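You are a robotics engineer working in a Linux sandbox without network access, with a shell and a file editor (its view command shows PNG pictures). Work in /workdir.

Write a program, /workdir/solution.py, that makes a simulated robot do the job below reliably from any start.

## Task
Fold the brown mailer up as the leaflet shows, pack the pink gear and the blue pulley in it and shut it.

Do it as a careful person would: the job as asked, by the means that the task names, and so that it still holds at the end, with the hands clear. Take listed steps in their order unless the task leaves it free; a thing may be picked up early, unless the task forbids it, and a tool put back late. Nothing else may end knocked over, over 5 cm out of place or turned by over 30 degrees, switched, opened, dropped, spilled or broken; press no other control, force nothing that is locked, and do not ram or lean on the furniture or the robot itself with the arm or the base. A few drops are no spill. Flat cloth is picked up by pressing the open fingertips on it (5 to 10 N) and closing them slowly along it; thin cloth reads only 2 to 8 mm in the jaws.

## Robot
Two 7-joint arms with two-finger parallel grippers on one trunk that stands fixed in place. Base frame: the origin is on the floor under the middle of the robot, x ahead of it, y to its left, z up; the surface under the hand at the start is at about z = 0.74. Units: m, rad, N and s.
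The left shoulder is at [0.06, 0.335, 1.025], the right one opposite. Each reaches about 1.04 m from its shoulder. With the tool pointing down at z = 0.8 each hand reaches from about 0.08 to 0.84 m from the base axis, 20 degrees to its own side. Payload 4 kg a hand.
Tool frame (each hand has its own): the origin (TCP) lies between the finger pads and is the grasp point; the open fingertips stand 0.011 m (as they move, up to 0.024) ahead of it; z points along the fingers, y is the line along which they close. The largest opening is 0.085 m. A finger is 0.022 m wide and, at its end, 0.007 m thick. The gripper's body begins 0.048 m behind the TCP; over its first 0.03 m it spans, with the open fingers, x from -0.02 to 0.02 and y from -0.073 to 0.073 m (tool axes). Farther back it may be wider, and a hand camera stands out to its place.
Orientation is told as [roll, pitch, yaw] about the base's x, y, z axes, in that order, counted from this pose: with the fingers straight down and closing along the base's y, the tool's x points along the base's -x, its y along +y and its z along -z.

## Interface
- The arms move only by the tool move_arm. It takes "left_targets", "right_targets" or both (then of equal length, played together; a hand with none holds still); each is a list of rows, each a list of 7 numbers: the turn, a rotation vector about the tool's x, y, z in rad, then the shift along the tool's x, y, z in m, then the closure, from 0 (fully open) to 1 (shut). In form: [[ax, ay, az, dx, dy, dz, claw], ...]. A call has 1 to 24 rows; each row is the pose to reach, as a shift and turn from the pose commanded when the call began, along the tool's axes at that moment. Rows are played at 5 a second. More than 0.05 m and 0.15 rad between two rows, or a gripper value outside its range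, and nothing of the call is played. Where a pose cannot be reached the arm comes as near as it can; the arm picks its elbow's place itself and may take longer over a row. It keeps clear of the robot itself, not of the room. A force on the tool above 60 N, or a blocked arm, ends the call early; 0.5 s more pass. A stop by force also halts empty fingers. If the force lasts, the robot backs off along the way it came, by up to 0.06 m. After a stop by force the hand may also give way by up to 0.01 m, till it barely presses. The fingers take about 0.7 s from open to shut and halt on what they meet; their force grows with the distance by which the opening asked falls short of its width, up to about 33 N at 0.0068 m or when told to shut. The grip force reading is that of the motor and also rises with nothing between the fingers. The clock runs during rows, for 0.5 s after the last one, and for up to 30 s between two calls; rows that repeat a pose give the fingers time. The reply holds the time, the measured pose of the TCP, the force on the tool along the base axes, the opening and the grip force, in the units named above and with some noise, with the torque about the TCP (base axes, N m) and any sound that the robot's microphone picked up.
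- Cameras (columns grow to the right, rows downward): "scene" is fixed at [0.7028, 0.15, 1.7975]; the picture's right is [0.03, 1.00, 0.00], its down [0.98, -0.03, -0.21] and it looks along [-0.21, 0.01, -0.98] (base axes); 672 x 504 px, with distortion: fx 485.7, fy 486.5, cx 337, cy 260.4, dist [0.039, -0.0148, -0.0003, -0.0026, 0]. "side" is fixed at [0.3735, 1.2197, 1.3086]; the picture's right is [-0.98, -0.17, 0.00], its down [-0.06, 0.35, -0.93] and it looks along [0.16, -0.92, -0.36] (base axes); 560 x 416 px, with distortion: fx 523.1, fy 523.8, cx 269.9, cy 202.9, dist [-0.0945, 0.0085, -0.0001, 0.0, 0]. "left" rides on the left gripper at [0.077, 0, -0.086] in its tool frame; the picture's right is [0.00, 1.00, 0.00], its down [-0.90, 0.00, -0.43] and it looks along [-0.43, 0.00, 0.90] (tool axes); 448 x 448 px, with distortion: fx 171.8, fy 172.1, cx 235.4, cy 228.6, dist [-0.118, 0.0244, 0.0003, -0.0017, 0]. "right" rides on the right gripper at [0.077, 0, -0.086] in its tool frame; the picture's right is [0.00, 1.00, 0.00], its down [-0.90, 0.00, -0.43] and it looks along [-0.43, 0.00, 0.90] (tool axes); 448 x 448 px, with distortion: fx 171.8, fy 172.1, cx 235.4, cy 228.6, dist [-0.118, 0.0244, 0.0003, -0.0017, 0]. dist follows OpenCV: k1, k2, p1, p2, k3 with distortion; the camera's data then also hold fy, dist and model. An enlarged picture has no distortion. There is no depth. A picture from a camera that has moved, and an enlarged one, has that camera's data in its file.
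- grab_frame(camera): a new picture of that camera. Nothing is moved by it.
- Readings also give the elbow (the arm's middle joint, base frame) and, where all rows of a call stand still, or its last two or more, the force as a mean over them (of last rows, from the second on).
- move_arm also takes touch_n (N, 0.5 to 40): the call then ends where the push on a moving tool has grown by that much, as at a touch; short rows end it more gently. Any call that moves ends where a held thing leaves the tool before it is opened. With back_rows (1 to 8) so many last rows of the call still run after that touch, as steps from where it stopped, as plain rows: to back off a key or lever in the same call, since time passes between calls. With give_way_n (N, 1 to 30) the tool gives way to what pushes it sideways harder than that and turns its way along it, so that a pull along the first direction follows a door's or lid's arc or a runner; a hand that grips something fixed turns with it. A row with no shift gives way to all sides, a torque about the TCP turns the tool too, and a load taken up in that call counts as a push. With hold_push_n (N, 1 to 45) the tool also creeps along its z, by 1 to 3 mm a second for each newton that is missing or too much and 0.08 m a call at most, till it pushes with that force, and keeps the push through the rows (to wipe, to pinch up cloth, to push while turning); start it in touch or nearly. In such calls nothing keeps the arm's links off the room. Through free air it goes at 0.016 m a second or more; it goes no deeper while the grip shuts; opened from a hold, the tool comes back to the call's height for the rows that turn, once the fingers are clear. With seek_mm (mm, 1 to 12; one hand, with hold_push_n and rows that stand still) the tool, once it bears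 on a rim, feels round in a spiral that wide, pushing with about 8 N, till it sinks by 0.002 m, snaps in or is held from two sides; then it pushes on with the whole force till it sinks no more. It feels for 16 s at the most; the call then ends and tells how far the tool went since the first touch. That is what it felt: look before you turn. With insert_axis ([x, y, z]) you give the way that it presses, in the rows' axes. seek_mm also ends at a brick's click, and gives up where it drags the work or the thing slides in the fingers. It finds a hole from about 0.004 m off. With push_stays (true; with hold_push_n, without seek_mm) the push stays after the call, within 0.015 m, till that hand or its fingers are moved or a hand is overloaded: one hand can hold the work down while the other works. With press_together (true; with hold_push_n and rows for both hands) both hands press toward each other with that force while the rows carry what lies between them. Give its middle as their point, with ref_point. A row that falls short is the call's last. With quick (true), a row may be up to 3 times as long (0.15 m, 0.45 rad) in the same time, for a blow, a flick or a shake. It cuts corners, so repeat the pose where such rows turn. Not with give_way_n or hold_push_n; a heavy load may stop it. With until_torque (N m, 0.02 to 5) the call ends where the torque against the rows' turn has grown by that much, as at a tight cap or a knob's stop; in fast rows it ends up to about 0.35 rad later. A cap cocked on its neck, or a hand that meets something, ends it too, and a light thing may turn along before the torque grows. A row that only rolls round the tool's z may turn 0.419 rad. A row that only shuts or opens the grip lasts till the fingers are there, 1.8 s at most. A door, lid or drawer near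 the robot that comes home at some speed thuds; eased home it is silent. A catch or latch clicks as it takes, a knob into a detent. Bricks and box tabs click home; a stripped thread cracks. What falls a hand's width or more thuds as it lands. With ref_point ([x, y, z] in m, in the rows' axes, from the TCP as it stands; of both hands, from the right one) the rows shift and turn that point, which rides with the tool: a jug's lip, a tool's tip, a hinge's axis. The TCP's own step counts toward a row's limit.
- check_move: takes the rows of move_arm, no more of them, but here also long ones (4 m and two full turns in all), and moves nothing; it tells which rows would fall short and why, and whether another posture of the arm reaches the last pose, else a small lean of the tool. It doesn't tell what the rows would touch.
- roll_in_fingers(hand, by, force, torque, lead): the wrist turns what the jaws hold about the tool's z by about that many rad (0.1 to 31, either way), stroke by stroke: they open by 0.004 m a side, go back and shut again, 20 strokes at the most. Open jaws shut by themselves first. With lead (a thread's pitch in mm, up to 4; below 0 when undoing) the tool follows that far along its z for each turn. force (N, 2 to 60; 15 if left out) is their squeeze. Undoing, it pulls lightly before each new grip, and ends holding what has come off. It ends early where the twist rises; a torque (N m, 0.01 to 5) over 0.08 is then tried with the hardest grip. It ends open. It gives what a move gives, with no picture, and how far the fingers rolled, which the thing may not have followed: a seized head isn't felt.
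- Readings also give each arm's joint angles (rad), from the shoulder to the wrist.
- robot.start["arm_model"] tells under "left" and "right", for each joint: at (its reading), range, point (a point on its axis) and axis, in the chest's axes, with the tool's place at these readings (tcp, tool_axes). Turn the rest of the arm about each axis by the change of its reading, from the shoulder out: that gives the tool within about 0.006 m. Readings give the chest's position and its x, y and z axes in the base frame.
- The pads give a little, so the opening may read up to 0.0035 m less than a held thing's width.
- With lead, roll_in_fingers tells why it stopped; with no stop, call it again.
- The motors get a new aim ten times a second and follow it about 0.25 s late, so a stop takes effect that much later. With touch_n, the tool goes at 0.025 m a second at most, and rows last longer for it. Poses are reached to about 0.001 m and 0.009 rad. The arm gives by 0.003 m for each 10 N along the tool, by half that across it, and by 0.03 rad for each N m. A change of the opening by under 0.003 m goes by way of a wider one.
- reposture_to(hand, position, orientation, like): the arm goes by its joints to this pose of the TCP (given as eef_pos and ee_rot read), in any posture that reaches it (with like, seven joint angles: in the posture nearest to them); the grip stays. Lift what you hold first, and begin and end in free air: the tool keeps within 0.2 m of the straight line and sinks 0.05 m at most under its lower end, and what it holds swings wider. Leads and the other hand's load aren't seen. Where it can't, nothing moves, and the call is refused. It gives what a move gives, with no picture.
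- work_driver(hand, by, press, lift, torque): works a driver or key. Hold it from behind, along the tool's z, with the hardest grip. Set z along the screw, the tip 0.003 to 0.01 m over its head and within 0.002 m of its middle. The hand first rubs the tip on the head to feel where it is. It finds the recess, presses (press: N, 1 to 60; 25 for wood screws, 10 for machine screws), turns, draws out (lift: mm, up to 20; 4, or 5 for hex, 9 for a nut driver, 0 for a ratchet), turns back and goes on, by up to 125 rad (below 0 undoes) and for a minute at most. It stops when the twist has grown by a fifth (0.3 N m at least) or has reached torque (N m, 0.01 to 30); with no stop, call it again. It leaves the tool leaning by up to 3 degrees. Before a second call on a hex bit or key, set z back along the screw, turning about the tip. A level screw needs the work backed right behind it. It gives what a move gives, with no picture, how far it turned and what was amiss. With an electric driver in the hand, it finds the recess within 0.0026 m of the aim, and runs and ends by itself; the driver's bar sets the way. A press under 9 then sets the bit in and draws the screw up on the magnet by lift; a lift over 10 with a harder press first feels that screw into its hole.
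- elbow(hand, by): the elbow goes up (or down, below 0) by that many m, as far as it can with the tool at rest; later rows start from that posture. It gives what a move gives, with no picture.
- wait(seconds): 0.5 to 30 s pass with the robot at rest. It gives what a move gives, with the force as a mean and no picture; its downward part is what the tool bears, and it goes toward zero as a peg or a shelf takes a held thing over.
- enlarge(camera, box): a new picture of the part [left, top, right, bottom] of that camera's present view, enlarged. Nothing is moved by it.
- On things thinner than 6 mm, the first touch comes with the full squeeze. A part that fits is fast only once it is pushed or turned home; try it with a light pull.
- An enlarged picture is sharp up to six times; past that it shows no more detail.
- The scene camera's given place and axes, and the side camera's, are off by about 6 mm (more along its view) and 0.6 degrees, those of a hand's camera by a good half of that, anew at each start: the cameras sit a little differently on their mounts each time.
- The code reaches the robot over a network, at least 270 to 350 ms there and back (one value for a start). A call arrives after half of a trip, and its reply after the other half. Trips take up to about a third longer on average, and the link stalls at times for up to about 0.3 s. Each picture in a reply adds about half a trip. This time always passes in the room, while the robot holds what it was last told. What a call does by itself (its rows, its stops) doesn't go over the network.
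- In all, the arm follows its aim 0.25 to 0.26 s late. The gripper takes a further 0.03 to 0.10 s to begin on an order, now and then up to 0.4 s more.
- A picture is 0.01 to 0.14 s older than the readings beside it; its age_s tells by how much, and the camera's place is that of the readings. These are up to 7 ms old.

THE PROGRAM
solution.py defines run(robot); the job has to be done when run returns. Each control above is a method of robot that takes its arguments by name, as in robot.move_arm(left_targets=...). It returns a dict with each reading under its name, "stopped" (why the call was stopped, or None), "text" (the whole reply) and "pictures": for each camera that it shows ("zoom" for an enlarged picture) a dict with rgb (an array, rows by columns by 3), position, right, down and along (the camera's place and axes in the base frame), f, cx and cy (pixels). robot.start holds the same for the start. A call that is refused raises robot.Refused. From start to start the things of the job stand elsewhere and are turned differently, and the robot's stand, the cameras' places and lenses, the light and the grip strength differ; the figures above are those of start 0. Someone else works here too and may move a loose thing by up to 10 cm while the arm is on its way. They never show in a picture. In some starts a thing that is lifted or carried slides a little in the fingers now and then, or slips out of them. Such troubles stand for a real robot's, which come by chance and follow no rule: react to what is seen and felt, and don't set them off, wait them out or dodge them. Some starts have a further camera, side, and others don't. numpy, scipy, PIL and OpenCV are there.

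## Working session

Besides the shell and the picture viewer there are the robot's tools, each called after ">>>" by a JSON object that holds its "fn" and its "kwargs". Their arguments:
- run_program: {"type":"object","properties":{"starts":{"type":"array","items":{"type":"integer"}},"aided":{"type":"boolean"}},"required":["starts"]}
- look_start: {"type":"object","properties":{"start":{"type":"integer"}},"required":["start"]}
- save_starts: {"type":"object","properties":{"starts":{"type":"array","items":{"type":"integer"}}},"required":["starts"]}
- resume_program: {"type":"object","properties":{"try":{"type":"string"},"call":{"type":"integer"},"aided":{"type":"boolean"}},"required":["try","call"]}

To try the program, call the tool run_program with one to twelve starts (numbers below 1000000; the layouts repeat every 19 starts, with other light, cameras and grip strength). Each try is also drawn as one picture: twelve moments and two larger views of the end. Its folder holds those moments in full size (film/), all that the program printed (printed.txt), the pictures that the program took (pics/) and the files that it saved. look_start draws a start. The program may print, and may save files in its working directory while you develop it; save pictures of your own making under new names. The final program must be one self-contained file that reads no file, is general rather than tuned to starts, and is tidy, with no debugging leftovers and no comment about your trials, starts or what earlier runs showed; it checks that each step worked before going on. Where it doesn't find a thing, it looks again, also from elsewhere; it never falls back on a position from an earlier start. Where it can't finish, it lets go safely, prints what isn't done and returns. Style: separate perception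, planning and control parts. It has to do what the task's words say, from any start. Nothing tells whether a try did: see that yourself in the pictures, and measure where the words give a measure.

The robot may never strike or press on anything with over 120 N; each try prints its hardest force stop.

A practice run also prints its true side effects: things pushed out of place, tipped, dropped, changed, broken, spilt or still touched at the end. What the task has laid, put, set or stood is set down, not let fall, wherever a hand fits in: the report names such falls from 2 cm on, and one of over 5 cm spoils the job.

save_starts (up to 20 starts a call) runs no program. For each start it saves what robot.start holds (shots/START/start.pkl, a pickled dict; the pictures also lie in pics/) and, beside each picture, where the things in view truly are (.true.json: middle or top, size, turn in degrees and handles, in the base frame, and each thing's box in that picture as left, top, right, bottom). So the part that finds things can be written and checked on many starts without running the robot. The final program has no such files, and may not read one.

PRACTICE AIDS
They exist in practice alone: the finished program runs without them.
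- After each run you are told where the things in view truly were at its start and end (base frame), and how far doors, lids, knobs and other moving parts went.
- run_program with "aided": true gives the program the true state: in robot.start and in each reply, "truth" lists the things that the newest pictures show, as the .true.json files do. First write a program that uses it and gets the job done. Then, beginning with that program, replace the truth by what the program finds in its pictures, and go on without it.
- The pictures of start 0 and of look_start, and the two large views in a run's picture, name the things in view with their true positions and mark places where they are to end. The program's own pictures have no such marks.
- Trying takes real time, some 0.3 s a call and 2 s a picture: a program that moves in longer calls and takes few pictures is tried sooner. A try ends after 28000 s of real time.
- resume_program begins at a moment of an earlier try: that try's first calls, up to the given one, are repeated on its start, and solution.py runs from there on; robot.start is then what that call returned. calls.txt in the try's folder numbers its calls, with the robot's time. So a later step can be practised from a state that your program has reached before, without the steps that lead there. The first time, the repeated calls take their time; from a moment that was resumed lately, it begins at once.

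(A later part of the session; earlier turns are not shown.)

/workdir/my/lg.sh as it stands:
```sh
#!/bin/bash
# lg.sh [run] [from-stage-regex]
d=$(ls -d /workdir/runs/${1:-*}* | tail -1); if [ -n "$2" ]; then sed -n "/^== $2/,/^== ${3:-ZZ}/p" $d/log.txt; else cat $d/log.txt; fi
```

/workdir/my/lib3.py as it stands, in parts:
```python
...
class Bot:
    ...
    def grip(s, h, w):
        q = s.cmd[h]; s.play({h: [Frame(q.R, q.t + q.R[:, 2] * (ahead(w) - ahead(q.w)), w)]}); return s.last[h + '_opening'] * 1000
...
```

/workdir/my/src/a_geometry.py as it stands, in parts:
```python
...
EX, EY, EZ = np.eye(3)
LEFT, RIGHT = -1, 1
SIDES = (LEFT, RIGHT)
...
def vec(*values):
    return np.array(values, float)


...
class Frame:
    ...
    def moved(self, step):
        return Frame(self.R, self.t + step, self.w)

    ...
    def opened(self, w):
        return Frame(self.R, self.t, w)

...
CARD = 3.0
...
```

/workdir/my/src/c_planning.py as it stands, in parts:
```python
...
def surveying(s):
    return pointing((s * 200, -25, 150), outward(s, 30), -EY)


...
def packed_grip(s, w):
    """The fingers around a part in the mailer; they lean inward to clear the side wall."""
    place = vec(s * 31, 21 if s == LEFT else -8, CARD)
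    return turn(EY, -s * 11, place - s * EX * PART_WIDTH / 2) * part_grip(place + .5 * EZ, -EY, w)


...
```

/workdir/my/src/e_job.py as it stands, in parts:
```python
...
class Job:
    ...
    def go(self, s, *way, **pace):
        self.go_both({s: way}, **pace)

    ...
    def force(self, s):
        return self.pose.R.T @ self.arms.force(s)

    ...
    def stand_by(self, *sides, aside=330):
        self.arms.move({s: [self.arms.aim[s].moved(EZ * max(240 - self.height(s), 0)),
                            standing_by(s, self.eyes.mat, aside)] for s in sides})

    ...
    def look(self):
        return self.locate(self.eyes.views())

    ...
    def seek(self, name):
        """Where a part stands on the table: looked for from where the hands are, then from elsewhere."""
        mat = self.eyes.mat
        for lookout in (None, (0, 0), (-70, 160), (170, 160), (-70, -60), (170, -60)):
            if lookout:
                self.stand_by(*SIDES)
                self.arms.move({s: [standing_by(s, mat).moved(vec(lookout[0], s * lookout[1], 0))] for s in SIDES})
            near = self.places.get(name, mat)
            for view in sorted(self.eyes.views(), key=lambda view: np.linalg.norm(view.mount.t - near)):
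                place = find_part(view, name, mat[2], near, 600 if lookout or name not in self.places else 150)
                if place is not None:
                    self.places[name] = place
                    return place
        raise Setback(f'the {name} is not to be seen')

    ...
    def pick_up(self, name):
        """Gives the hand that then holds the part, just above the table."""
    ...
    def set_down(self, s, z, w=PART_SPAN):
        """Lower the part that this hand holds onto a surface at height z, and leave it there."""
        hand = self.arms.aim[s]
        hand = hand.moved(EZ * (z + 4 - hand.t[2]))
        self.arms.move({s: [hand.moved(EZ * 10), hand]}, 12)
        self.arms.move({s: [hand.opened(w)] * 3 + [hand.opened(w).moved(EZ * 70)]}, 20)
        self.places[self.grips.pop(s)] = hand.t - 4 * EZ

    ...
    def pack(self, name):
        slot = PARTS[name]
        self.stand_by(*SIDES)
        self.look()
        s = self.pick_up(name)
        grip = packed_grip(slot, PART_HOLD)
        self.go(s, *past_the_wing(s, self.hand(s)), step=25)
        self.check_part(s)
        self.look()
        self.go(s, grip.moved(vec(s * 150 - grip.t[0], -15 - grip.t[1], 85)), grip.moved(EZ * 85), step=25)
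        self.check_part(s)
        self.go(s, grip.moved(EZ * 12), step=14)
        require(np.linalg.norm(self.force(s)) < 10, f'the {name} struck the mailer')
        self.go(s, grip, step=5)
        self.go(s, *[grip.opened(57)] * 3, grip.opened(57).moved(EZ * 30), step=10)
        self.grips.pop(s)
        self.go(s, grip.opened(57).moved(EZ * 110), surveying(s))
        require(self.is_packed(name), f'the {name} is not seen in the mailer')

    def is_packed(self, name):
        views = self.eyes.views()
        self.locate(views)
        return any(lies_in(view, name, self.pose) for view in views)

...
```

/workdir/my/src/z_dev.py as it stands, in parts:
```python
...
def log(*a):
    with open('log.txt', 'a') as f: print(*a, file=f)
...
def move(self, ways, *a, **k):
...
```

```bash
cd /workdir/my; ./lg.sh | cut -c1-200
```

```text
== 6 pack the pink gear call 199 t=388 first=1 pose [475 11 740 -90] mat[548 12 740]
200 pack_part:491>release:60 l[-86 -7 28]w30.3 gear[-305 18 8] pull[284 -13 8]
201 pack_part:491>release:62 l[-86 -17 128]w30.3
202 pack:204>stand_by:82 l[-326 -77 251]w59.8 r[336 -74 250]w60.5
205 FIT pack_part:492>pack:205 ag0.91 err[-0.4 -1.8 0.3]  |
209 pack:206>pick_up:166 l[-305 17 70]w74.1
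213 pack:206>pick_up:174 l[-306 11 4]w74.1
214 pack:206>pick_up:177 l[-306 12 18]w48.6 gear[-304 15 24]
215 pack_part:492>pack:208 l[-224 -16 18]w48.6 gear[-224 -15 24]
218 FIT pack_part:492>pack:210 ag0.93 err[0.3 -1.6 0.3]  |
219 pack_part:492>pack:211 l[-28 20 98]w48.6 gear[-27 20 104]t11
220 pack_part:492>pack:213 l[-29 21 26]w48.6 gear[-28 20 31]t11
221 pack_part:492>pack:215 l[-29 21 13]w48.6 gear[-28 21 19]t11
222 pack_part:492>pack:216 l[-29 21 42]w56.9 gear[-29 21 11]
223 pack_part:492>pack:218 l[-198 -26 150]
226 FIT pack:219>is_packed:223 ag0.94 err[0.3 -1.8 0.3]  |
== 7 pack the blue pulley call 226 t=428 first=1 pose [475 11 740 -90] mat[548 12 740]
227 pack:204>stand_by:82 l[-325 -77 251]w60.5 r[336 -73 250]w60.5
230 FIT pack_part:492>pack:205 ag0.92 err[-0.4 -1.7 0.4]  |
234 pack:206>pick_up:166 r[283 -12 69]w74.0
238 pack:206>pick_up:174 r[284 -11 3]w74.0
239 pack:206>pick_up:177 r[284 -10 18]w48.0 pull[282 -12 24]
240 pack_part:492>pack:208 r[225 -15 18]w48.0 pull[225 -17 24]
243 FIT pack_part:492>pack:210 ag0.92 err[-0.3 -1.6 0.3]  |
244 pack_part:492>pack:211 r[30 -8 97]w48.0 pull[29 -10 103]t11
245 pack_part:492>pack:213 r[29 -8 25]w48.0 pull[28 -10 31]t11
246 pack_part:492>pack:215 r[29 -8 13]w48.0 pull[28 -10 19]t11
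247 pack_part:492>pack:216 r[30 -7 43]w56.8 pull[29 -10 11]
248 pack_part:492>pack:218 r[200 -24 150]
251 FIT pack:219>is_packed:223 ag0.93 err[-0.3 -1.4 0.3]  |
== 8 shut the lid call 251 t=462 first=1 pose [474 11 740 -90] mat[548 12 740]
252 shut_lid:507>hover:117 l[-162 55 174]w35.8 r[200 -25 150]
255 FIT shut_lid:507>hover:118 ag0.90 err[0.5 -1.4 0.3]  |
256 shut_lid:508>pinch:48 l[-152 55 170]w35.8
257 shut_lid:508>pinch:49 l[-62 54 127]w35.8
258 shut_lid:508>pinch:52 l[-62 54 128]w2.8 m[0 -3 0] l=3
259 shut_lid:509>fold_wing:497 r[182 91 149] m[0 -3 0]
260 shut_lid:509>fold_wing:498 r[109 76 122] m[0 -3 0]
261 shut_lid:509>fold_wing:499 r[58 22 115]j56=0.1,0.01 m[-1 -3 -1] rlw=129 gear[-28 20 11] pull[30 -11 11]
262 shut_lid:509>fold_wing:500 r[47 36 115]F[1 -2 -1]j56=0.1,-0.31 rlw=156 pull[31 -12 12]
264 shut_lid:509>fold_wing:502 r[131 18 133] m[0 -3 0] rlw=90
265 shut_lid:510 r[101 80 145]w46.0 m[0 -3 0]
266 shut_lid:511 r[70 47 136]w46.0 m[0 -3 0]
267 shut_lid:513 r[59 53 136]w5.4 m[0 -3 0] rlw=172 pull[30 -15 12]
268 shut_lid:517>release:60 l[-62 54 128]w35.9 m[-1 -3 -1]
269 shut_lid:517>release:62 l[-143 55 167]w35.9 m[-1 -3 -1]
270 shut_lid:518>fold_wing:497 l[-183 90 149] m[-1 -3 -1]
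271 shut_lid:518>fold_wing:498 l[-109 76 121] m[-1 -3 -1]
272 shut_lid:518>fold_wing:499 l[-57 21 115]j56=-0.0,0.10 m[0 -4 -1] llw=132
273 shut_lid:518>fold_wing:500 l[-47 36 115]j56=-0.0,-0.22 m[-3 0 -3] llw=154 pull[30 -17 12]
275 shut_lid:518>fold_wing:502 l[-132 19 133] m[-3 0 -3] llw=89 gear[-29 18 12]
276 shut_lid:519 l[-279 35 240] m[-3 0 -3]
277 shut_lid:521>carry_mai:67 r[10 54 136]w5.4 m[-51 -1 -3] gear[-28 18 12] pull[31 -16 12]
278 shut_lid:522 l[-39 87 238] m[-3 -1 -3]
281 FIT shut_lid:523 ag0.84 err[0.3 -2.3 -0.3] rwing=180 |
282 shut_lid:525 l[14 86 192]
283 shut_lid:526 l[19 16 159]F[-1 0 6] m[3 -9 4] tf=109 gear[-28 17 12] pull[31 -19 12]
285 shut_lid:529 l[12 -50 72]F[1 -3 3] r[60 -12 92]F[0 4 -1]w5.4j56=0.9,-0.13 m[1 8 -1] l=64 riw=98 gear[-29 12 12] pull[30 -24 12]
286 shut_lid:533 l[5 0 119] m[0 5 -1] bw=91 tf=102 gear[-28 12 12] pull[31 -24 12]
287 shut_lid:534 l[6 -9 101] m[0 4 -1]
288 shut_lid:535>release:60 r[59 -15 92]F[1 -1 -2]w14.4j56=0.9,-0.10 m[-1 4 0] rlw=156
289 shut_lid:535>release:62 r[89 -20 97]w13.9j56=0.9,-0.00 m[1 4 0] fw=85 rlw=104
290 shut_lid:536 r[199 -24 150] m[1 4 0] liw=97
293 FIT shut_lid:537 ag0.97 err[1.6 -1.5 0.3] back=93 rwing=89 lid=63 tuck=98 |
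294 shut_lid:538 l[6 -31 63]F[-1 1 4] m[1 -12 -1] fw=83 l=91 tf=88 gear[-29 12 11] pull[31 -23 11]
296 shut_lid:540 l[6 -25 129] m[1 -12 -1]
297 shut_lid:541 l[-200 -25 150] m[1 -12 -1]
300 FIT shut_lid:543>gauge:111 ag1.00 err[-0.4 -1.4 -0.2] front=85 lid=85 |
301 withdraw:571>let_go:76 l[-231 -18 202]
302 withdraw:572>stand_by:82 l[-268 -89 250]w60.7
303 withdraw:571>let_go:76 r[230 -15 202]
304 withdraw:572>stand_by:82 r[391 -45 252]w60.1
== end call 304 t=584
```

```bash
cd /workdir/my; python3 - <<'E'
p='src/c_planning.py'; s=open(p).read()
s=s.replace("place = vec(s * 31, 21 if s == LEFT else -8, CARD)","place = vec(s * 31, -8, CARD)")
open(p,'w').write(s)
p='src/e_job.py'; s=open(p).read()
s=s.replace('''        self.go(s, grip, step=5)
        self.go(s, *[grip.opened(57)] * 3, grip.opened(57).moved(EZ * 30), step=10)
        self.grips.pop(s)
        self.go(s, grip.opened(57).moved(EZ * 110), surveying(s))
''','''        self.go(s, grip.moved(EZ), grip.moved(EY * 29 + EZ), step=5)
        free = grip.moved(EY * 29).opened(57)
        self.go(s, free, free, free, free.moved(EZ * 30), step=10)
        self.grips.pop(s)
        self.go(s, free.moved(EZ * 110 - EY * 15), surveying(s))
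''')
s=s.replace('''        self.stand_by(*SIDES)
        self.look()
        s = self.pick_up(name)
''','''        self.stand_by(*SIDES)
        if self.is_packed(name):
            return
        s = self.pick_up(name)
''')
s=s.replace('''        self.arms.move({s: [hand.moved(EZ * 10), hand]}, 12)
        self.arms.move({s: [hand.opened(w)] * 3''','''        for above in (18, 9, 0):
            if self.arms.force(s)[2] < 4 and self.arms.aim[s].t[2] > hand.t[2] + above:
                self.arms.move({s: [hand.moved(EZ * above)]}, 12)
        hand = self.arms.aim[s]
        self.arms.move({s: [hand.opened(w)] * 3''')
open(p,'w').write(s)
E
python3 build.py tries=3
```

```text
(no output)
```

>>> {"fn": "run_program", "kwargs": {"starts": [3,5,6,7,8,9,10,11], "aided": true}}

```text
start 3: the program ran to its end; ended at 619 s after 349 calls; force stops 0; side effects: none; picture: runs/063_start3/film.png
truly, at the start (base frame, m): brown mailer middle [0.488, -0.082, 0.741], turned -58.0 degrees; pink gear middle [0.369, 0.232, 0.748], turned 98.0 degrees; brown mailer inside top [0.491, -0.08, 0.743], turned -58.0 degrees; blue pulley middle [0.483, -0.364, 0.748], turned 163.0 degrees; brown mailer left lid wing middle [0.572, 0.088, 0.741], turned to 0.0 degrees (shut 90.0, open 0.0); brown mailer left back ear middle [0.499, 0.052, 0.741], turned to 0.0 degrees (shut 90.0, open 0.0); heat sink middle [0.48, 0.285, 0.746], turned -93.0 degrees; brown mailer right front ear middle [0.477, -0.216, 0.741], turned to -0.0 degrees (shut 90.0, open 0.0); brown mailer left inner wall middle [0.389, 0.075, 0.741], turned to -0.0 degrees (shut 90.0, open 0.0); brown mailer left wall top middle [0.406, 0.047, 0.741], turned to -0.0 degrees (shut 90.0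, open 0.0); heat sink middle [0.42, 0.285, 0.746], turned -85.0 degrees; brown mailer left outer wall middle [0.424, 0.018, 0.741], turned to -0.0 degrees (shut 90.0, open 0.0); brown mailer lid middle [0.625, 0.004, 0.741], turned to -0.0 degrees (shut 90.0, open 0.0); brown mailer right wall top middle [0.57, -0.212, 0.741], turned to -0.0 degrees (shut 90.0, open 0.0); brown mailer right inner wall middle [0.587, -0.239, 0.741], turned to -0.0 degrees (shut 90.0, open 0.0); wireless module middle [0.545, 0.345, 0.746], turned -83.0 degrees
truly, at the end (base frame, m): brown mailer middle [0.469, -0.061, 0.741], turned -87.0 degrees; pink gear middle [0.483, -0.021, 0.751], turned 19.0 degrees; brown mailer inside top [0.473, -0.061, 0.743], turned -87.0 degrees; blue pulley middle [0.481, -0.092, 0.751], turned -158.0 degrees; heat sink middle [0.42, 0.285, 0.746], turned -85.0 degrees; cooling fan middle [0.345, 0.315, 0.75], turned -100.0 degrees; heat sink middle [0.42, 0.345, 0.746], turned -98.0 degrees; heat sink middle [0.48, 0.285, 0.746], turned -93.0 degrees; heat sink middle [0.48, 0.345, 0.746], turned -76.0 degrees; humidity meter middle [0.38, -0.49, 0.748], turned -90.0 degrees; wireless module middle [0.545, 0.345, 0.746], turned -83.0 degrees; refill coil middle [0.53, -0.505, 0.761], turned -90.0 degrees; brown mailer right wall top middle [0.474, -0.146, 0.803], turned to 87.0 degrees (shut 90.0, open 0.0); desiccant pod middle [0.37, -0.58, 0.768], turned -90.0 degrees; brown mailer right front ear middle [0.441, -0.148, 0.773], turned to 89.4 degrees (shut 90.0, open 0.0); brown mailer right outer wall middle [0.474, -0.149, 0.772], turned to 89.5 degrees (shut 90.0, open 0.0)
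truly, parts that move: brown mailer left lid wing turns from 90 (shut) to 0 (open) degrees: 0 at the start, -0.1 to 172 on the way, 103.2 at the end; brown mailer left back ear turns from 90 (shut) to 0 (open) degrees: 0 at the start, -0.2 to 144.9 on the way, 89.5 at the end; brown mailer right front ear turns from 90 (shut) to 0 (open) degrees: -0 at the start, -35.3 to 139.4 on the way, 89.4 at the end; brown mailer left inner wall turns from 90 (shut) to 0 (open) degrees: -0 at the start, -0.8 to 108.5 on the way, 95.3 at the end; brown mailer left wall top turns from 90 (shut) to 0 (open) degrees: -0 at the start, -0.1 to 98.2 on the way, 84 at the end; brown mailer left outer wall turns from 90 (shut) to 0 (open) degrees: -0 at the start, -0 to 90.4 on the way, 89.6 at the end; brown mailer lid turns from 90 (shut) to 0 (open) degrees: -0 at the start, -0.1 to 91.4 on the way, 91.4 at the end; brown mailer right wall top turns from 90 (shut) to 0 (open) degrees: -0 at the start, -0 to 97.5 on the way, 87 at the end
finished

start 5: the program ran to its end; ended at 140 s after 97 calls; force stops 0; side effects: none; picture: runs/063_start5/film.png
truly, at the start (base frame, m): brown mailer middle [0.45, -0.091, 0.741], turned 39.0 degrees; pink gear middle [0.381, 0.245, 0.748], turned -135.0 degrees; brown mailer inside top [0.447, -0.088, 0.743], turned 39.0 degrees; blue pulley middle [0.553, -0.294, 0.748], turned -2.0 degrees; refill coil middle [0.48, -0.455, 0.761], turned -90.0 degrees; brown mailer left front ear middle [0.416, -0.221, 0.741], turned to -0.0 degrees (shut 90.0, open 0.0); brown mailer right lid wing middle [0.426, 0.098, 0.741], turned to 0.0 degrees (shut 90.0, open 0.0); brown mailer front wall middle [0.501, -0.155,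 0.741], turned to 0.0 degrees (shut 90.0, open 0.0); humidity meter middle [0.33, -0.44, 0.748], turned -90.0 degrees; brown mailer right back ear middle [0.483, 0.039, 0.741], turned to 0.0 degrees (shut 90.0, open 0.0); brown mailer tuck flap middle [0.3, 0.095, 0.741], turned to -0.0 degrees (shut 90.0, open 0.0); brown mailer lid middle [0.348, 0.036, 0.741], turned to -0.0 degrees (shut 90.0, open 0.0); desiccant pod middle [0.32, -0.53, 0.768], turned -90.0 degrees; heat sink middle [0.43, 0.335, 0.746], turned -93.0 degrees; brown mailer left outer wall middle [0.357, -0.166, 0.741], turned to -0.0 degrees (shut 90.0, open 0.0); heat sink middle [0.37, 0.335, 0.746], turned -85.0 degrees
truly, at the end (base frame, m): brown mailer middle [0.425, -0.065, 0.741], turned 11.0 degrees; pink gear middle [0.602, 0.221, 0.748], turned -136.0 degrees; brown mailer inside top [0.425, -0.061, 0.743], turned 11.0 degrees; blue pulley middle [0.597, -0.283, 0.748], turned -5.0 degrees; heat sink middle [0.43, 0.335, 0.746], turned -93.0 degrees; heat sink middle [0.37, 0.335, 0.746], turned -85.0 degrees; heat sink middle [0.43, 0.395, 0.746], turned -76.0 degrees; heat sink middle [0.37, 0.395, 0.746], turned -98.0 degrees; refill coil middle [0.48, -0.455, 0.761], turned -90.0 degrees; cooling fan middle [0.295, 0.365, 0.75], turned -100.0 degrees; humidity meter middle [0.33, -0.44, 0.748], turned -90.0 degrees; wireless module middle [0.495, 0.395, 0.746], turned -83.0 degrees; brown mailer tuck flap middle [0.381, 0.17, 0.742], turned to 0.1 degrees (shut 90.0, open 0.0); desiccant pod middle [0.32, -0.53, 0.768], turned -90.0 degrees; brown mailer left front ear middle [0.335, -0.164, 0.742], turned to -0.0 degrees (shut 90.0, open 0.0); brown mailer front wall middle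 [0.441, -0.145, 0.742], turned to 0.1 degrees (shut 90.0, open 0.0)
truly, parts that move: brown mailer left front ear turns from 90 (shut) to 0 (open) degrees: -0 at the start, -0.1 to 0.4 on the way, -0 at the end; brown mailer right lid wing turns from 90 (shut) to 0 (open) degrees: 0 at the start, -0.4 to 0.4 on the way, -0.2 at the end; brown mailer front wall turns from 90 (shut) to 0 (open) degrees: 0 at the start, 0 to 0.4 on the way, 0.1 at the end; brown mailer right back ear turns from 90 (shut) to 0 (open) degrees: 0 at the start, 0 to 1 on the way, 1 at the end; brown mailer tuck flap turns from 90 (shut) to 0 (open) degrees: -0 at the start, -0 to 0.1 on the way, 0.1 at the end; brown mailer lid turns from 90 (shut) to 0 (open) degrees: -0 at the start, -0 to 0.2 on the way, 0.2 at the end; brown mailer left outer wall turns from 90 (shut) to 0 (open) degrees: -0 at the start, -0 to 0.3 on the way, 0.1 at the end; brown mailer left inner wall turns from 90 (shut) to 0 (open) degrees: -0 at the start, -0.1 to -0 on the way, -0 at the end
Setback while trying to lift the front wall: the left hand fell short of its pose.
Setback while letting go: the right hand fell short of its pose.
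Setback while letting go: the right hand fell short of its pose.
Setback while trying to lift the front wall: the right hand fell short of its pose.
Setback while letting go: the right hand fell short of its pose.
Setback while letting go: the right hand fell short of its pose.
Setback while letting go: the right hand fell short of its pose.
Setback while trying to lift the front wall: the right hand fell short of its pose.
Setback while letting go: the right hand fell short of its pose.
Setback while letting go: the right hand fell short of its pose.
FAILED lift the front wall

start 6: the program ran to its end; ended at 182 s after 102 calls; force stops 0; side effects: none; picture: runs/063_start6/film.png
truly, at the start (base frame, m): brown mailer middle [0.519, 0.026, 0.741], turned -161.0 degrees; pink gear middle [0.439, 0.256, 0.748], turned -23.0 degrees; brown mailer inside top [0.52, 0.022, 0.743], turned -161.0 degrees; blue pulley middle [0.599, -0.291, 0.748], turned 149.0 degrees; brown mailer front wall middle [0.492, 0.103, 0.741], turned to 0.0 degrees (shut 90.0, open 0.0); brown mailer left front ear middle [0.595, 0.137, 0.741], turned to -0.0 degrees (shut 90.0, open 0.0); brown mailer right lid wing middle [0.477, -0.16, 0.741], turned to 0.0 degrees (shut 90.0, open 0.0); brown mailer tuck flap middle [0.595, -0.201, 0.741], turned to -0.0 degrees (shut 90.0, open 0.0); brown mailer lid middle [0.571, -0.128, 0.741], turned to -0.0 degrees (shut 90.0, open 0.0); brown mailer right front ear middle [0.391, 0.068, 0.741], turned to -0.0 degrees (shut 90.0, open 0.0); heat sink middle [0.48, 0.385, 0.746], turned -93.0 degrees; brown mailer right back ear middle [0.443, -0.085, 0.741], turned to 0.0 degrees (shut 90.0, open 0.0); brown mailer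 left outer wall middle [0.631, 0.064, 0.741], turned to -0.0 degrees (shut 90.0, open 0.0); refill coil middle [0.53, -0.405, 0.761], turned -90.0 degrees; heat sink middle [0.42, 0.385, 0.746], turned -85.0 degrees; brown mailer left wall top middle [0.663, 0.075, 0.741], turned to -0.0 degrees (shut 90.0, open 0.0)
truly, at the end (base frame, m): brown mailer middle [0.448, 0.043, 0.741], turned -162.0 degrees; pink gear middle [0.648, 0.272, 0.748], turned -21.0 degrees; brown mailer inside top [0.449, 0.04, 0.743], turned -162.0 degrees; blue pulley middle [0.599, -0.291, 0.748], turned 149.0 degrees; heat sink middle [0.42, 0.385, 0.746], turned -85.0 degrees; humidity meter middle [0.38, -0.39, 0.748], turned -90.0 degrees; cooling fan middle [0.345, 0.415, 0.75], turned -100.0 degrees; heat sink middle [0.48, 0.385, 0.746], turned -93.0 degrees; heat sink middle [0.42, 0.445, 0.746], turned -98.0 degrees; desiccant pod middle [0.37, -0.48, 0.768], turned -90.0 degrees; refill coil middle [0.53, -0.405, 0.761], turned -90.0 degrees; heat sink middle [0.48, 0.445, 0.746], turned -76.0 degrees; wireless module middle [0.545, 0.445, 0.746], turned -83.0 degrees; brown mailer right lid wing middle [0.404, -0.142, 0.742], turned to 0.5 degrees (shut 90.0, open 0.0); brown mailer tuck flap middle [0.523, -0.184, 0.742], turned to -0.0 degrees (shut 90.0, open 0.0); brown mailer front wall middle [0.423, 0.119, 0.753], turned to 22.6 degrees (shut 90.0, open 0.0)
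truly, parts that move: brown mailer front wall turns from 90 (shut) to 0 (open) degrees: 0 at the start, 0 to 48.8 on the way, 22.6 at the end; brown mailer left front ear turns from 90 (shut) to 0 (open) degrees: -0 at the start, -0 to -0 on the way, 0 at the end; brown mailer right lid wing turns from 90 (shut) to 0 (open) degrees: 0 at the start, 0 to 0.6 on the way, 0.5 at the end; brown mailer tuck flap turns from 90 (shut) to 0 (open) degrees: -0 at the start, -0 to -0 on the way, -0 at the end; brown mailer lid turns from 90 (shut) to 0 (open) degrees: -0 at the start, -0 to 0.1 on the way, -0 at the end; brown mailer right front ear turns from 90 (shut) to 0 (open) degrees: -0 at the start, -0 to 0.4 on the way, 0.3 at the end; brown mailer right back ear turns from 90 (shut) to 0 (open) degrees: 0 at the start, 0 to 0.8 on the way, 0.8 at the end; brown mailer left outer wall turns from 90 (shut) to 0 (open) degrees: -0 at the start, -0 to 0.1 on the way, 0 at the end
Setback while trying to lift the front wall: the front wall slipped off the finger.
Setback while trying to lift the front wall: the front wall slipped off the finger.
Setback while trying to lift the front wall: the front wall slipped off the finger.
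FAILED lift the front wall

start 7: the program ran to its end; ended at 705 s after 365 calls; force stops 0; side effects: none; picture: runs/063_start7/film.png
truly, at the start (base frame, m): brown mailer middle [0.617, 0.019, 0.741], turned -146.0 degrees; pink gear middle [0.475, 0.304, 0.748], turned 144.0 degrees; brown mailer inside top [0.619, 0.015, 0.743], turned -146.0 degrees; blue pulley middle [0.519, -0.222, 0.748], turned 173.0 degrees; brown mailer front wall middle [0.571, 0.086, 0.741], turned to 0.0 degrees (shut 90.0, open 0.0); brown mailer right inner wall middle [0.463, -0.086, 0.741], turned to -0.0 degrees (shut 90.0, open 0.0); brown mailer right wall top middle [0.491, -0.067, 0.741], turned to -0.0 degrees (shut 90.0, open 0.0); brown mailer left front ear middle [0.661, 0.145, 0.741], turned to -0.0 degrees (shut 90.0, open 0.0); brown mailer right front ear middle [0.483, 0.025, 0.741], turned to -0.0 degrees (shut 90.0, open 0.0); heat sink middle [0.53, 0.385, 0.746], turned -93.0 degrees; heat sink middle [0.47, 0.385, 0.746], turned -85.0 degrees; brown mailer right outer wall middle [0.519, -0.048, 0.741], turned to -0.0 degrees (shut 90.0, open 0.0); brown mailer right back ear middle [0.573, -0.108, 0.741], turned to 0.0 degrees (shut 90.0, open 0.0); cooling fan middle [0.395, 0.415, 0.75], turned -100.0 degrees; brown mailer right lid wing middle [0.626, -0.172, 0.741], turned to 0.0 degrees (shut 90.0, open 0.0); heat sink middle [0.53, 0.445, 0.746], turned -76.0 degrees
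truly, at the end (base frame, m): brown mailer middle [0.463, 0.063, 0.741], turned -92.0 degrees; pink gear middle [0.484, 0.103, 0.751], turned 59.0 degrees; brown mailer inside top [0.467, 0.063, 0.743], turned -92.0 degrees; blue pulley middle [0.479, 0.031, 0.751], turned -98.0 degrees; humidity meter middle [0.43, -0.39, 0.748], turned -90.0 degrees; cooling fan middle [0.395, 0.415, 0.75], turned -100.0 degrees; heat sink middle [0.47, 0.385, 0.746], turned -85.0 degrees; brown mailer left wall top middle [0.466, 0.148, 0.803], turned to 83.8 degrees (shut 90.0, open 0.0); desiccant pod middle [0.42, -0.48, 0.768], turned -90.0 degrees; heat sink middle [0.47, 0.445, 0.746], turned -98.0 degrees; heat sink middle [0.53, 0.385, 0.746], turned -93.0 degrees; brown mailer left front ear middle [0.434, 0.149, 0.773], turned to 89.4 degrees (shut 90.0, open 0.0); brown mailer left outer wall middle [0.467, 0.152, 0.772], turned to 89.6 degrees (shut 90.0, open 0.0); brown mailer left lid wing middle [0.467, 0.14, 0.778], turned to 90.3 degrees (shut 90.0, open 0.0); brown mailer left inner wall middle [0.466, 0.144, 0.774], turned to 95.4 degrees (shut 90.0, open 0.0); heat sink middle [0.53, 0.445, 0.746], turned -76.0 degrees
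truly, parts that move: brown mailer front wall turns from 90 (shut) to 0 (open) degrees: 0 at the start, 0 to 150.3 on the way, 83.4 at the end; brown mailer right inner wall turns from 90 (shut) to 0 (open) degrees: -0 at the start, -1.2 to 109.6 on the way, 90.2 at the end; brown mailer right wall top turns from 90 (shut) to 0 (open) degrees: -0 at the start, -0.9 to 98.6 on the way, 89.2 at the end; brown mailer left front ear turns from 90 (shut) to 0 (open) degrees: -0 at the start, -34.7 to 140.3 on the way, 89.4 at the end; brown mailer right front ear turns from 90 (shut) to 0 (open) degrees: -0 at the start, -34.7 to 140.4 on the way, 89.4 at the end; brown mailer right outer wall turns from 90 (shut) to 0 (open) degrees: -0 at the start, -0 to 90.4 on the way, 89.5 at the end; brown mailer right back ear turns from 90 (shut) to 0 (open) degrees: 0 at the start, 0 to 145.5 on the way, 89.5 at the end; brown mailer right lid wing turns from 90 (shut) to 0 (open) degrees: 0 at the start, 0 to 172 on the way, 103.2 at the end
finished

start 8: the program ran to its end; ended at 666 s after 361 calls; force stops 0; side effects: none; picture: runs/063_start8/film.png
truly, at the start (base frame, m): brown mailer middle [0.351, -0.033, 0.741], turned -54.0 degrees; pink gear middle [0.445, 0.259, 0.748], turned 57.0 degrees; brown mailer inside top [0.354, -0.03, 0.743], turned -54.0 degrees; blue pulley middle [0.495, -0.288, 0.748], turned 24.0 degrees; brown mailer left lid wing middle [0.424, 0.143, 0.741], turned to 0.0 degrees (shut 90.0, open 0.0); brown mailer tuck flap middle [0.544, 0.108, 0.741], turned to -0.0 degrees (shut 90.0, open 0.0); refill coil middle [0.48, -0.405, 0.761], turned -90.0 degrees; brown mailer lid middle [0.482, 0.063, 0.741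], turned to -0.0 degrees (shut 90.0, open 0.0); brown mailer right inner wall middle [0.46, -0.183, 0.741], turned to -0.0 degrees (shut 90.0, open 0.0); brown mailer left back ear middle [0.353, 0.102, 0.741], turned to 0.0 degrees (shut 90.0, open 0.0); brown mailer right wall top middle [0.441, -0.156, 0.741], turned to -0.0 degrees (shut 90.0, open 0.0); heat sink middle [0.43, 0.385, 0.746], turned -93.0 degrees; humidity meter middle [0.33, -0.39, 0.748], turned -90.0 degrees; brown mailer back wall middle [0.417, 0.016, 0.741], turned to -0.0 degrees (shut 90.0, open 0.0); brown mailer right outer wall middle [0.421, -0.129, 0.741], turned to -0.0 degrees (shut 90.0, open 0.0); heat sink middle [0.37, 0.385, 0.746], turned -85.0 degrees
truly, at the end (base frame, m): brown mailer middle [0.474, 0.062, 0.741], turned -95.0 degrees; pink gear middle [0.492, 0.1, 0.751], turned 25.0 degrees; brown mailer inside top [0.478, 0.061, 0.743], turned -95.0 degrees; blue pulley middle [0.483, 0.031, 0.751], turned 111.0 degrees; heat sink middle [0.37, 0.385, 0.746], turned -85.0 degrees; heat sink middle [0.43, 0.385, 0.746], turned -93.0 degrees; refill coil middle [0.48, -0.405, 0.761], turned -90.0 degrees; humidity meter middle [0.33, -0.39, 0.748], turned -90.0 degrees; heat sink middle [0.43, 0.445, 0.746], turned -76.0 degrees; cooling fan middle [0.295, 0.415, 0.75], turned -100.0 degrees; brown mailer left wall top middle [0.481, 0.147, 0.803], turned to 86.2 degrees (shut 90.0, open 0.0); wireless module middle [0.495, 0.445, 0.746], turned -83.0 degrees; desiccant pod middle [0.32, -0.48, 0.768], turned -90.0 degrees; brown mailer left front ear middle [0.451, 0.149, 0.772], turned to 89.4 degrees (shut 90.0, open 0.0); brown mailer left outer wall middle [0.481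, 0.15, 0.772], turned to 89.6 degrees (shut 90.0, open 0.0); brown mailer left lid wing middle [0.482, 0.139, 0.778], turned to 89.0 degrees (shut 90.0, open 0.0)
truly, parts that move: brown mailer left lid wing turns from 90 (shut) to 0 (open) degrees: 0 at the start, -0.5 to 151.9 on the way, 89 at the end; brown mailer tuck flap turns from 90 (shut) to 0 (open) degrees: -0 at the start, -0 to 112.3 on the way, 88.1 at the end; brown mailer lid turns from 90 (shut) to 0 (open) degrees: -0 at the start, -0.1 to 91.4 on the way, 91.4 at the end; brown mailer right inner wall turns from 90 (shut) to 0 (open) degrees: -0 at the start, -0.3 to 109.7 on the way, 92.7 at the end; brown mailer left back ear turns from 90 (shut) to 0 (open) degrees: 0 at the start, 0 to 146.2 on the way, 89.5 at the end; brown mailer right wall top turns from 90 (shut) to 0 (open) degrees: -0 at the start, -0 to 97.8 on the way, 86.6 at the end; brown mailer back wall turns from 90 (shut) to 0 (open) degrees: -0 at the start, -0 to 130 on the way, 91.3 at the end; brown mailer right outer wall turns from 90 (shut) to 0 (open) degrees: -0 at the start, -0 to 90 on the way, 89.5 at the end
finished

start 9: the program ran to its end; ended at 711 s after 373 calls; force stops 0; side effects: none; picture: runs/063_start9/film.png
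truly, at the start (base frame, m): brown mailer middle [0.477, 0.092, 0.741], turned -165.0 degrees; pink gear middle [0.355, 0.247, 0.748], turned 118.0 degrees; brown mailer inside top [0.478, 0.088, 0.743], turned -165.0 degrees; blue pulley middle [0.609, -0.22, 0.748], turned 105.0 degrees; heat sink middle [0.48, 0.335, 0.746], turned -93.0 degrees; wireless module middle [0.545, 0.395, 0.746], turned -83.0 degrees; heat sink middle [0.48, 0.395, 0.746], turned -76.0 degrees; brown mailer tuck flap middle [0.54, -0.139, 0.741], turned to -0.0 degrees (shut 90.0, open 0.0); brown mailer left front ear middle [0.559, 0.198, 0.741], turned to -0.0 degrees (shut 90.0, open 0.0); heat sink middle [0.42, 0.335, 0.746], turned -85.0 degrees; brown mailer lid middle [0.519, -0.065, 0.741], turned to -0.0 degrees (shut 90.0, open 0.0); heat sink middle [0.42, 0.395, 0.746], turned -98.0 degrees; brown mailer right lid wing middle [0.424, -0.091, 0.741], turned to 0.0 degrees (shut 90.0, open 0.0); brown mailer front wall middle [0.455, 0.171, 0.741], turned to 0.0 degrees (shut 90.0, open 0.0); brown mailer left lid wing middle [0.615, -0.039, 0.741], turned to 0.0 degrees (shut 90.0, open 0.0); brown mailer left outer wall middle [0.592, 0.123, 0.741], turned to -0.0 degrees (shut 90.0, open 0.0)
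truly, at the end (base frame, m): brown mailer middle [0.463, -0.06, 0.742], turned -86.0 degrees; pink gear middle [0.472, -0.023, 0.752], turned 141.0 degrees; brown mailer inside top [0.467, -0.06, 0.743], turned -86.0 degrees; blue pulley middle [0.469, -0.095, 0.752], turned 145.0 degrees; heat sink middle [0.42, 0.335, 0.746], turned -85.0 degrees; cooling fan middle [0.345, 0.365, 0.75], turned -100.0 degrees; humidity meter middle [0.38, -0.44, 0.748], turned -90.0 degrees; heat sink middle [0.48, 0.335, 0.746], turned -93.0 degrees; heat sink middle [0.42, 0.395, 0.746], turned -98.0 degrees; brown mailer right lid wing middle [0.469, -0.157, 0.812], turned to -25.6 degrees (shut 90.0, open 0.0); heat sink middle [0.48, 0.395, 0.746], turned -76.0 degrees; refill coil middle [0.53, -0.455, 0.761], turned -90.0 degrees; brown mailer right wall top middle [0.468, -0.145, 0.802], turned to 95.1 degrees (shut 90.0, open 0.0); desiccant pod middle [0.37, -0.53, 0.768], turned -90.0 degrees; wireless module middle [0.545, 0.395, 0.746], turned -83.0 degrees; brown mailer right front ear middle [0.437, -0.147, 0.772], turned to 89.4 degrees (shut 90.0, open 0.0)
truly, parts that move: brown mailer tuck flap turns from 90 (shut) to 0 (open) degrees: -0 at the start, -0 to 113.9 on the way, 90.5 at the end; brown mailer left front ear turns from 90 (shut) to 0 (open) degrees: -0 at the start, -34.7 to 138.5 on the way, 89.4 at the end; brown mailer lid turns from 90 (shut) to 0 (open) degrees: -0 at the start, -0.1 to 88.7 on the way, 88.6 at the end; brown mailer right lid wing turns from 90 (shut) to 0 (open) degrees: 0 at the start, -25.9 to 56.6 on the way, -25.6 at the end; brown mailer front wall turns from 90 (shut) to 0 (open) degrees: 0 at the start, 0 to 150.3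 on the way, 85 at the end; brown mailer left lid wing turns from 90 (shut) to 0 (open) degrees: 0 at the start, 0 to 172 on the way, 103.2 at the end; brown mailer left outer wall turns from 90 (shut) to 0 (open) degrees: -0 at the start, -0 to 90.4 on the way, 89.6 at the end; brown mailer right front ear turns from 90 (shut) to 0 (open) degrees: -0 at the start, -34.7 to 136.1 on the way, 89.4 at the end
Setback while trying to shut the lid: the lid does not stay shut.
Setback while trying to shut the lid: the fingers missed the lid.
Setback while trying to shut the lid: the fingers missed the lid.
FAILED shut the lid

start 10: the program ran to its end; ended at 104 s after 82 calls; force stops 0; side effects: none; picture: runs/063_start10/film.png
truly, at the start (base frame, m): brown mailer middle [0.697, 0.01, 0.741], turned 126.0 degrees; pink gear middle [0.671, 0.27, 0.748], turned -151.0 degrees; brown mailer inside top [0.694, 0.008, 0.743], turned 126.0 degrees; blue pulley middle [0.664, -0.3, 0.748], turned -176.0 degrees; brown mailer tuck flap middle [0.503, -0.13, 0.741], turned to -0.0 degrees (shut 90.0, open 0.0); brown mailer left lid wing middle [0.623, -0.165, 0.741], turned to 0.0 degrees (shut 90.0, open 0.0); brown mailer lid middle [0.565, -0.085, 0.741], turned to -0.0 degrees (shut 90.0, open 0.0); humidity meter middle [0.63, -0.39, 0.748], turned -90.0 degrees; brown mailer right lid wing middle [0.507, -0.005, 0.741], turned to 0.0 degrees (shut 90.0, open 0.0); brown mailer left back ear middle [0.695, -0.124, 0.741], turned to 0.0 degrees (shut 90.0, open 0.0); desiccant pod middle [0.62, -0.48, 0.768], turned -90.0 degrees; brown mailer back wall middle [0.63, -0.038, 0.741], turned to -0.0 degrees (shut 90.0, open 0.0); brown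 mailer right back ear middle [0.569, 0.05, 0.741], turned to 0.0 degrees (shut 90.0, open 0.0); fan bracket middle [0.605, 0.605, 0.745], turned -87.0 degrees; refill coil middle [0.78, -0.405, 0.761], turned -90.0 degrees; brown mailer left outer wall middle [0.767, -0.086, 0.741], turned to -0.0 degrees (shut 90.0, open 0.0)
truly, at the end (base frame, m): brown mailer middle [0.67, 0.049, 0.742], turned 164.0 degrees; pink gear middle [0.788, 0.276, 0.748], turned -151.0 degrees; brown mailer inside top [0.669, 0.045, 0.743], turned 164.0 degrees; blue pulley middle [0.664, -0.3, 0.748], turned -176.0 degrees; brown mailer right front ear middle [0.589, 0.157, 0.742], turned to 0.1 degrees (shut 90.0, open 0.0); cooling fan middle [0.595, 0.415, 0.75], turned -100.0 degrees; heat sink middle [0.67, 0.385, 0.746], turned -85.0 degrees; brown mailer right wall top middle [0.523, 0.092, 0.742], turned to 0.4 degrees (shut 90.0, open 0.0); brown mailer right inner wall middle [0.491, 0.101, 0.742], turned to -0.0 degrees (shut 90.0, open 0.0); brown mailer right outer wall middle [0.556, 0.082, 0.742], turned to -0.0 degrees (shut 90.0, open 0.0); brown mailer front wall middle [0.693, 0.128, 0.742], turned to 0.1 degrees (shut 90.0, open 0.0); heat sink middle [0.73, 0.385, 0.746], turned -93.0 degrees; heat sink middle [0.67, 0.445, 0.746], turned -98.0 degrees; heat sink middle [0.73, 0.445, 0.746], turned -76.0 degrees; humidity meter middle [0.63, -0.39, 0.748], turned -90.0 degrees; desiccant pod middle [0.62, -0.48, 0.768], turned -90.0 degrees
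truly, parts that move: brown mailer tuck flap turns from 90 (shut) to 0 (open) degrees: -0 at the start, -0 to 0.1 on the way, 0.1 at the end; brown mailer left lid wing turns from 90 (shut) to 0 (open) degrees: 0 at the start, 0 to 1.4 on the way, 0 at the end; brown mailer lid turns from 90 (shut) to 0 (open) degrees: -0 at the start, -0 to 0.1 on the way, 0.1 at the end; brown mailer right lid wing turns from 90 (shut) to 0 (open) degrees: 0 at the start, 0 to 0.2 on the way, 0.2 at the end; brown mailer left back ear turns from 90 (shut) to 0 (open) degrees: 0 at the start, 0 to 1.4 on the way, 1.2 at the end; brown mailer back wall turns from 90 (shut) to 0 (open) degrees: -0 at the start, -0.1 to -0 on the way, -0.1 at the end; brown mailer right back ear turns from 90 (shut) to 0 (open) degrees: 0 at the start, 0 to 0.3 on the way, 0.3 at the end; brown mailer left outer wall turns from 90 (shut) to 0 (open) degrees: -0 at the start, -0 to 0.3 on the way, 0.1 at the end
Setback while trying to lift the front wall: the left hand fell short of its pose.
Setback while letting go: the left hand fell short of its pose.
Setback while letting go: the right hand fell short of its pose.
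Setback while letting go: the left hand fell short of its pose.
Setback while letting go: the left hand fell short of its pose.
Setback while trying to lift the front wall: the left hand fell short of its pose.
Setback while letting go: the left hand fell short of its pose.
Setback while trying to lift the front wall: the left hand fell short of its pose.
Setback while letting go: the left hand fell short of its pose.
Setback while letting go: the left hand fell short of its pose.
Setback while letting go: the left hand fell short of its pose.
FAILED lift the front wall

start 11: the program ran to its end; ended at 721 s after 388 calls; force stops 0; side effects: none; picture: runs/063_start11/film.png
truly, at the start (base frame, m): brown mailer middle [0.411, -0.061, 0.741], turned -100.0 degrees; pink gear middle [0.571, 0.196, 0.748], turned 41.0 degrees; brown mailer inside top [0.414, -0.062, 0.743], turned -100.0 degrees; blue pulley middle [0.483, -0.286, 0.748], turned 120.0 degrees; brown mailer right back ear middle [0.471, -0.181, 0.741], turned to 0.0 degrees (shut 90.0, open 0.0); brown mailer right lid wing middle [0.553, -0.187, 0.741], turned to 0.0 degrees (shut 90.0, open 0.0); brown mailer right wall top middle [0.384, -0.211, 0.741], turned to -0.0 degrees (shut 90.0, open 0.0); brown mailer right inner wall middle [0.378, -0.244, 0.741], turned to -0.0 degrees (shut 90.0, open 0.0); brown mailer right outer wall middle [0.39, -0.178, 0.741], turned to -0.0 degrees (shut 90.0, open 0.0); brown mailer left inner wall middle [0.443, 0.122, 0.741], turned to -0.0 degrees (shut 90.0, open 0.0); brown mailer left wall top middle [0.437, 0.09, 0.741], turned to -0.0 degrees (shut 90.0, open 0.0); brown mailer left back ear middle [0.509, 0.031,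 0.741], turned to 0.0 degrees (shut 90.0, open 0.0); brown mailer back wall middle [0.491, -0.075, 0.741], turned to -0.0 degrees (shut 90.0, open 0.0); brown mailer left outer wall middle [0.431, 0.056, 0.741], turned to -0.0 degrees (shut 90.0, open 0.0); brown mailer lid middle [0.57, -0.089, 0.741], turned to -0.0 degrees (shut 90.0, open 0.0); brown mailer left lid wing middle [0.588, 0.008, 0.741], turned to 0.0 degrees (shut 90.0, open 0.0)
truly, at the end (base frame, m): brown mailer middle [0.469, -0.07, 0.742], turned -85.0 degrees; pink gear middle [0.489, -0.024, 0.752], turned 16.0 degrees; brown mailer inside top [0.473, -0.07, 0.743], turned -85.0 degrees; blue pulley middle [0.476, -0.094, 0.752], turned 158.0 degrees; heat sink middle [0.37, 0.285, 0.746], turned -85.0 degrees; heat sink middle [0.43, 0.285, 0.746], turned -93.0 degrees; heat sink middle [0.37, 0.345, 0.746], turned -98.0 degrees; heat sink middle [0.43, 0.345, 0.746], turned -76.0 degrees; cooling fan middle [0.295, 0.315, 0.75], turned -100.0 degrees; wireless module middle [0.495, 0.345, 0.746], turned -83.0 degrees; refill coil middle [0.48, -0.505, 0.761], turned -90.0 degrees; humidity meter middle [0.33, -0.49, 0.748], turned -90.0 degrees; brown mailer right lid wing middle [0.478, -0.167, 0.813], turned to -24.8 degrees (shut 90.0, open 0.0); brown mailer right wall top middle [0.476, -0.155, 0.802], turned to 95.0 degrees (shut 90.0, open 0.0); brown mailer right front ear middle [0.445, -0.158, 0.772], turned to 89.4 degrees (shut 90.0, open 0.0); desiccant pod middle [0.32, -0.58, 0.768], turned -90.0 degrees
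truly, parts that move: brown mailer right back ear turns from 90 (shut) to 0 (open) degrees: 0 at the start, -0.4 to 145.7 on the way, 89.4 at the end; brown mailer right lid wing turns from 90 (shut) to 0 (open) degrees: 0 at the start, -26.3 to 69.3 on the way, -24.8 at the end; brown mailer right wall top turns from 90 (shut) to 0 (open) degrees: -0 at the start, -0 to 98.2 on the way, 95 at the end; brown mailer right inner wall turns from 90 (shut) to 0 (open) degrees: -0 at the start, -1 to 108.9 on the way, 84.3 at the end; brown mailer right outer wall turns from 90 (shut) to 0 (open) degrees: -0 at the start, -0 to 90.4 on the way, 89.5 at the end; brown mailer left inner wall turns from 90 (shut) to 0 (open) degrees: -0 at the start, -0.3 to 106.4 on the way, 96.8 at the end; brown mailer left wall top turns from 90 (shut) to 0 (open) degrees: -0 at the start, -0 to 97.1 on the way, 82.5 at the end; brown mailer left back ear turns from 90 (shut) to 0 (open) degrees: 0 at the start, -1 to 144.6 on the way, 89.5 at the end
Setback while trying to shut the lid: the lid does not stay shut.
Setback while trying to shut the lid: the fingers missed the lid.
Setback while trying to shut the lid: the fingers missed the lid.
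FAILED shut the lid
```

```bash
cd /workdir/my; cat > sm.sh <<'E'
#!/bin/bash
# sm.sh run : summary
for d in $(ls -d /workdir/runs/$1_* | sort -t t -k4 -n); do echo "# $(basename $d) $(grep -m1 '^== 2' $d/log.txt | sed 's/.*first=/p=/') $(grep -c 'heard: click' $d/log.txt) clicks $(tail -1 $d/log.txt | cut -c1-60)"; awk '/^== [0-9]/{st=$2} /!!|note/&&!/heard: click/{print "   " st " @" last " " $0} /^[0-9]/{last=$1}' $d/log.txt | cut -c1-190 | head -${2:-7}; done
E
chmod +x sm.sh; ./sm.sh 063
```

```text
# 063_start10 p=-1 pose [674 52 740 164] mat[748 20 740] 0 clicks == FAILED lift the front wall
   2 @54   note: left hand out of reach, approached as far as the arm can: row 10 (row 10: joint 7 at its end (1 is at the shoulder); short by 0.007 m and 0.035 rad)
   2 @58 !! SETBACK the left hand fell short of its pose
   2 @59   note: left hand out of reach, approached as far as the arm can: row 1 (row 1: joint 7 at its end (1 is at the shoulder); short by 0.032 m and 0.017 rad)
   2 @61   note: right hand out of reach, approached as far as the arm can: row 3 (row 3: joint 4 at its end (1 is at the shoulder); short by 0.012 m and 0.0 rad)
   2 @63   note: left hand out of reach, approached as far as the arm can: row 1 (row 1: joint 6, 7 at its end (1 is at the shoulder); short by 0.035 m and 0.017 rad)
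   2 @65   note: left hand out of reach, approached as far as the arm can: row 2 (row 2: joint 6, 7 at its end (1 is at the shoulder); short by 0.008 m and 0.0 rad)
   2 @66   note: left hand out of reach, approached as far as the arm can: row 1 (row 1: joint 6, 7 at its end (1 is at the shoulder); short by 0.005 m and 0.017 rad)
# 063_start11 p=-1 pose [419 -57 740 -148] mat[452 -88 740] 2 clicks == FAILED shut the lid
   4 @183   note: stopped in row 12 (right hand): the held thing left the tool; the commanded pose is now the measured one
   8 @324   note: the left forearm leant on something, up to 8 N
   8 @360 !! SETBACK the lid does not stay shut
   8 @371 !! SETBACK the fingers missed the lid
   8 @383 !! SETBACK the fingers missed the lid
# 063_start3 p=1 pose [454 -122 740 -27] mat[500 -84 740] 2 clicks == end call 349 t=618
# 063_start5 p=1 pose [426 -66 740 11] mat[448 -32 740] 0 clicks == FAILED lift the front wall
   2 @65   note: right hand out of reach, approached as far as the arm can: row 22 (row 22: joint 6, 7 at its end (1 is at the shoulder); short by 0.007 m and 0.052 rad)
   2 @69 !! SETBACK the left hand fell short of its pose
   2 @73   note: right hand out of reach, approached as far as the arm can: row 1 (row 1: joint 6, 7 at its end (1 is at the shoulder); short by 0.019 m and 0.0 rad)
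   2 @74   note: right hand out of reach, approached as far as the arm can: row 3 (row 3: joint 6, 7 at its end (1 is at the shoulder); short by 0.016 m and 0.0 rad)
   2 @78   note: right hand out of reach, approached as far as the arm can: row 24 (row 24: joint 6, 7 at its end (1 is at the shoulder); short by 0.005 m and 0.035 rad)
   2 @78   note: right hand out of reach, approached as far as the arm can: row 1 (row 1: joint 6, 7 at its end (1 is at the shoulder); short by 0.007 m and 0.035 rad)
   2 @83 !! SETBACK the right hand fell short of its pose
# 063_start6 p=-1 pose [454 54 740 -162] mat[496 16 740] 0 clicks == FAILED lift the front wall
   2 @63 !! SETBACK the front wall slipped off the finger
   2 @80 !! SETBACK the front wall slipped off the finger
   2 @97 !! SETBACK the front wall slipped off the finger
# 063_start7 p=-1 pose [496 44 740 -146] mat[548 12 740] 2 clicks == end call 365 t=704
# 063_start8 p=1 pose [404 -23 740 -27] mat[452 12 740] 2 clicks == end call 361 t=666
   8 @321   note: the right forearm leant on something, up to 6 N
# 063_start9 p=-1 pose [463 -1 740 -165] mat[496 -40 740] 2 clicks == FAILED shut the lid
   8 @345 !! SETBACK the lid does not stay shut
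   8 @356 !! SETBACK the fingers missed the lid
   8 @368 !! SETBACK the fingers missed the lid
```

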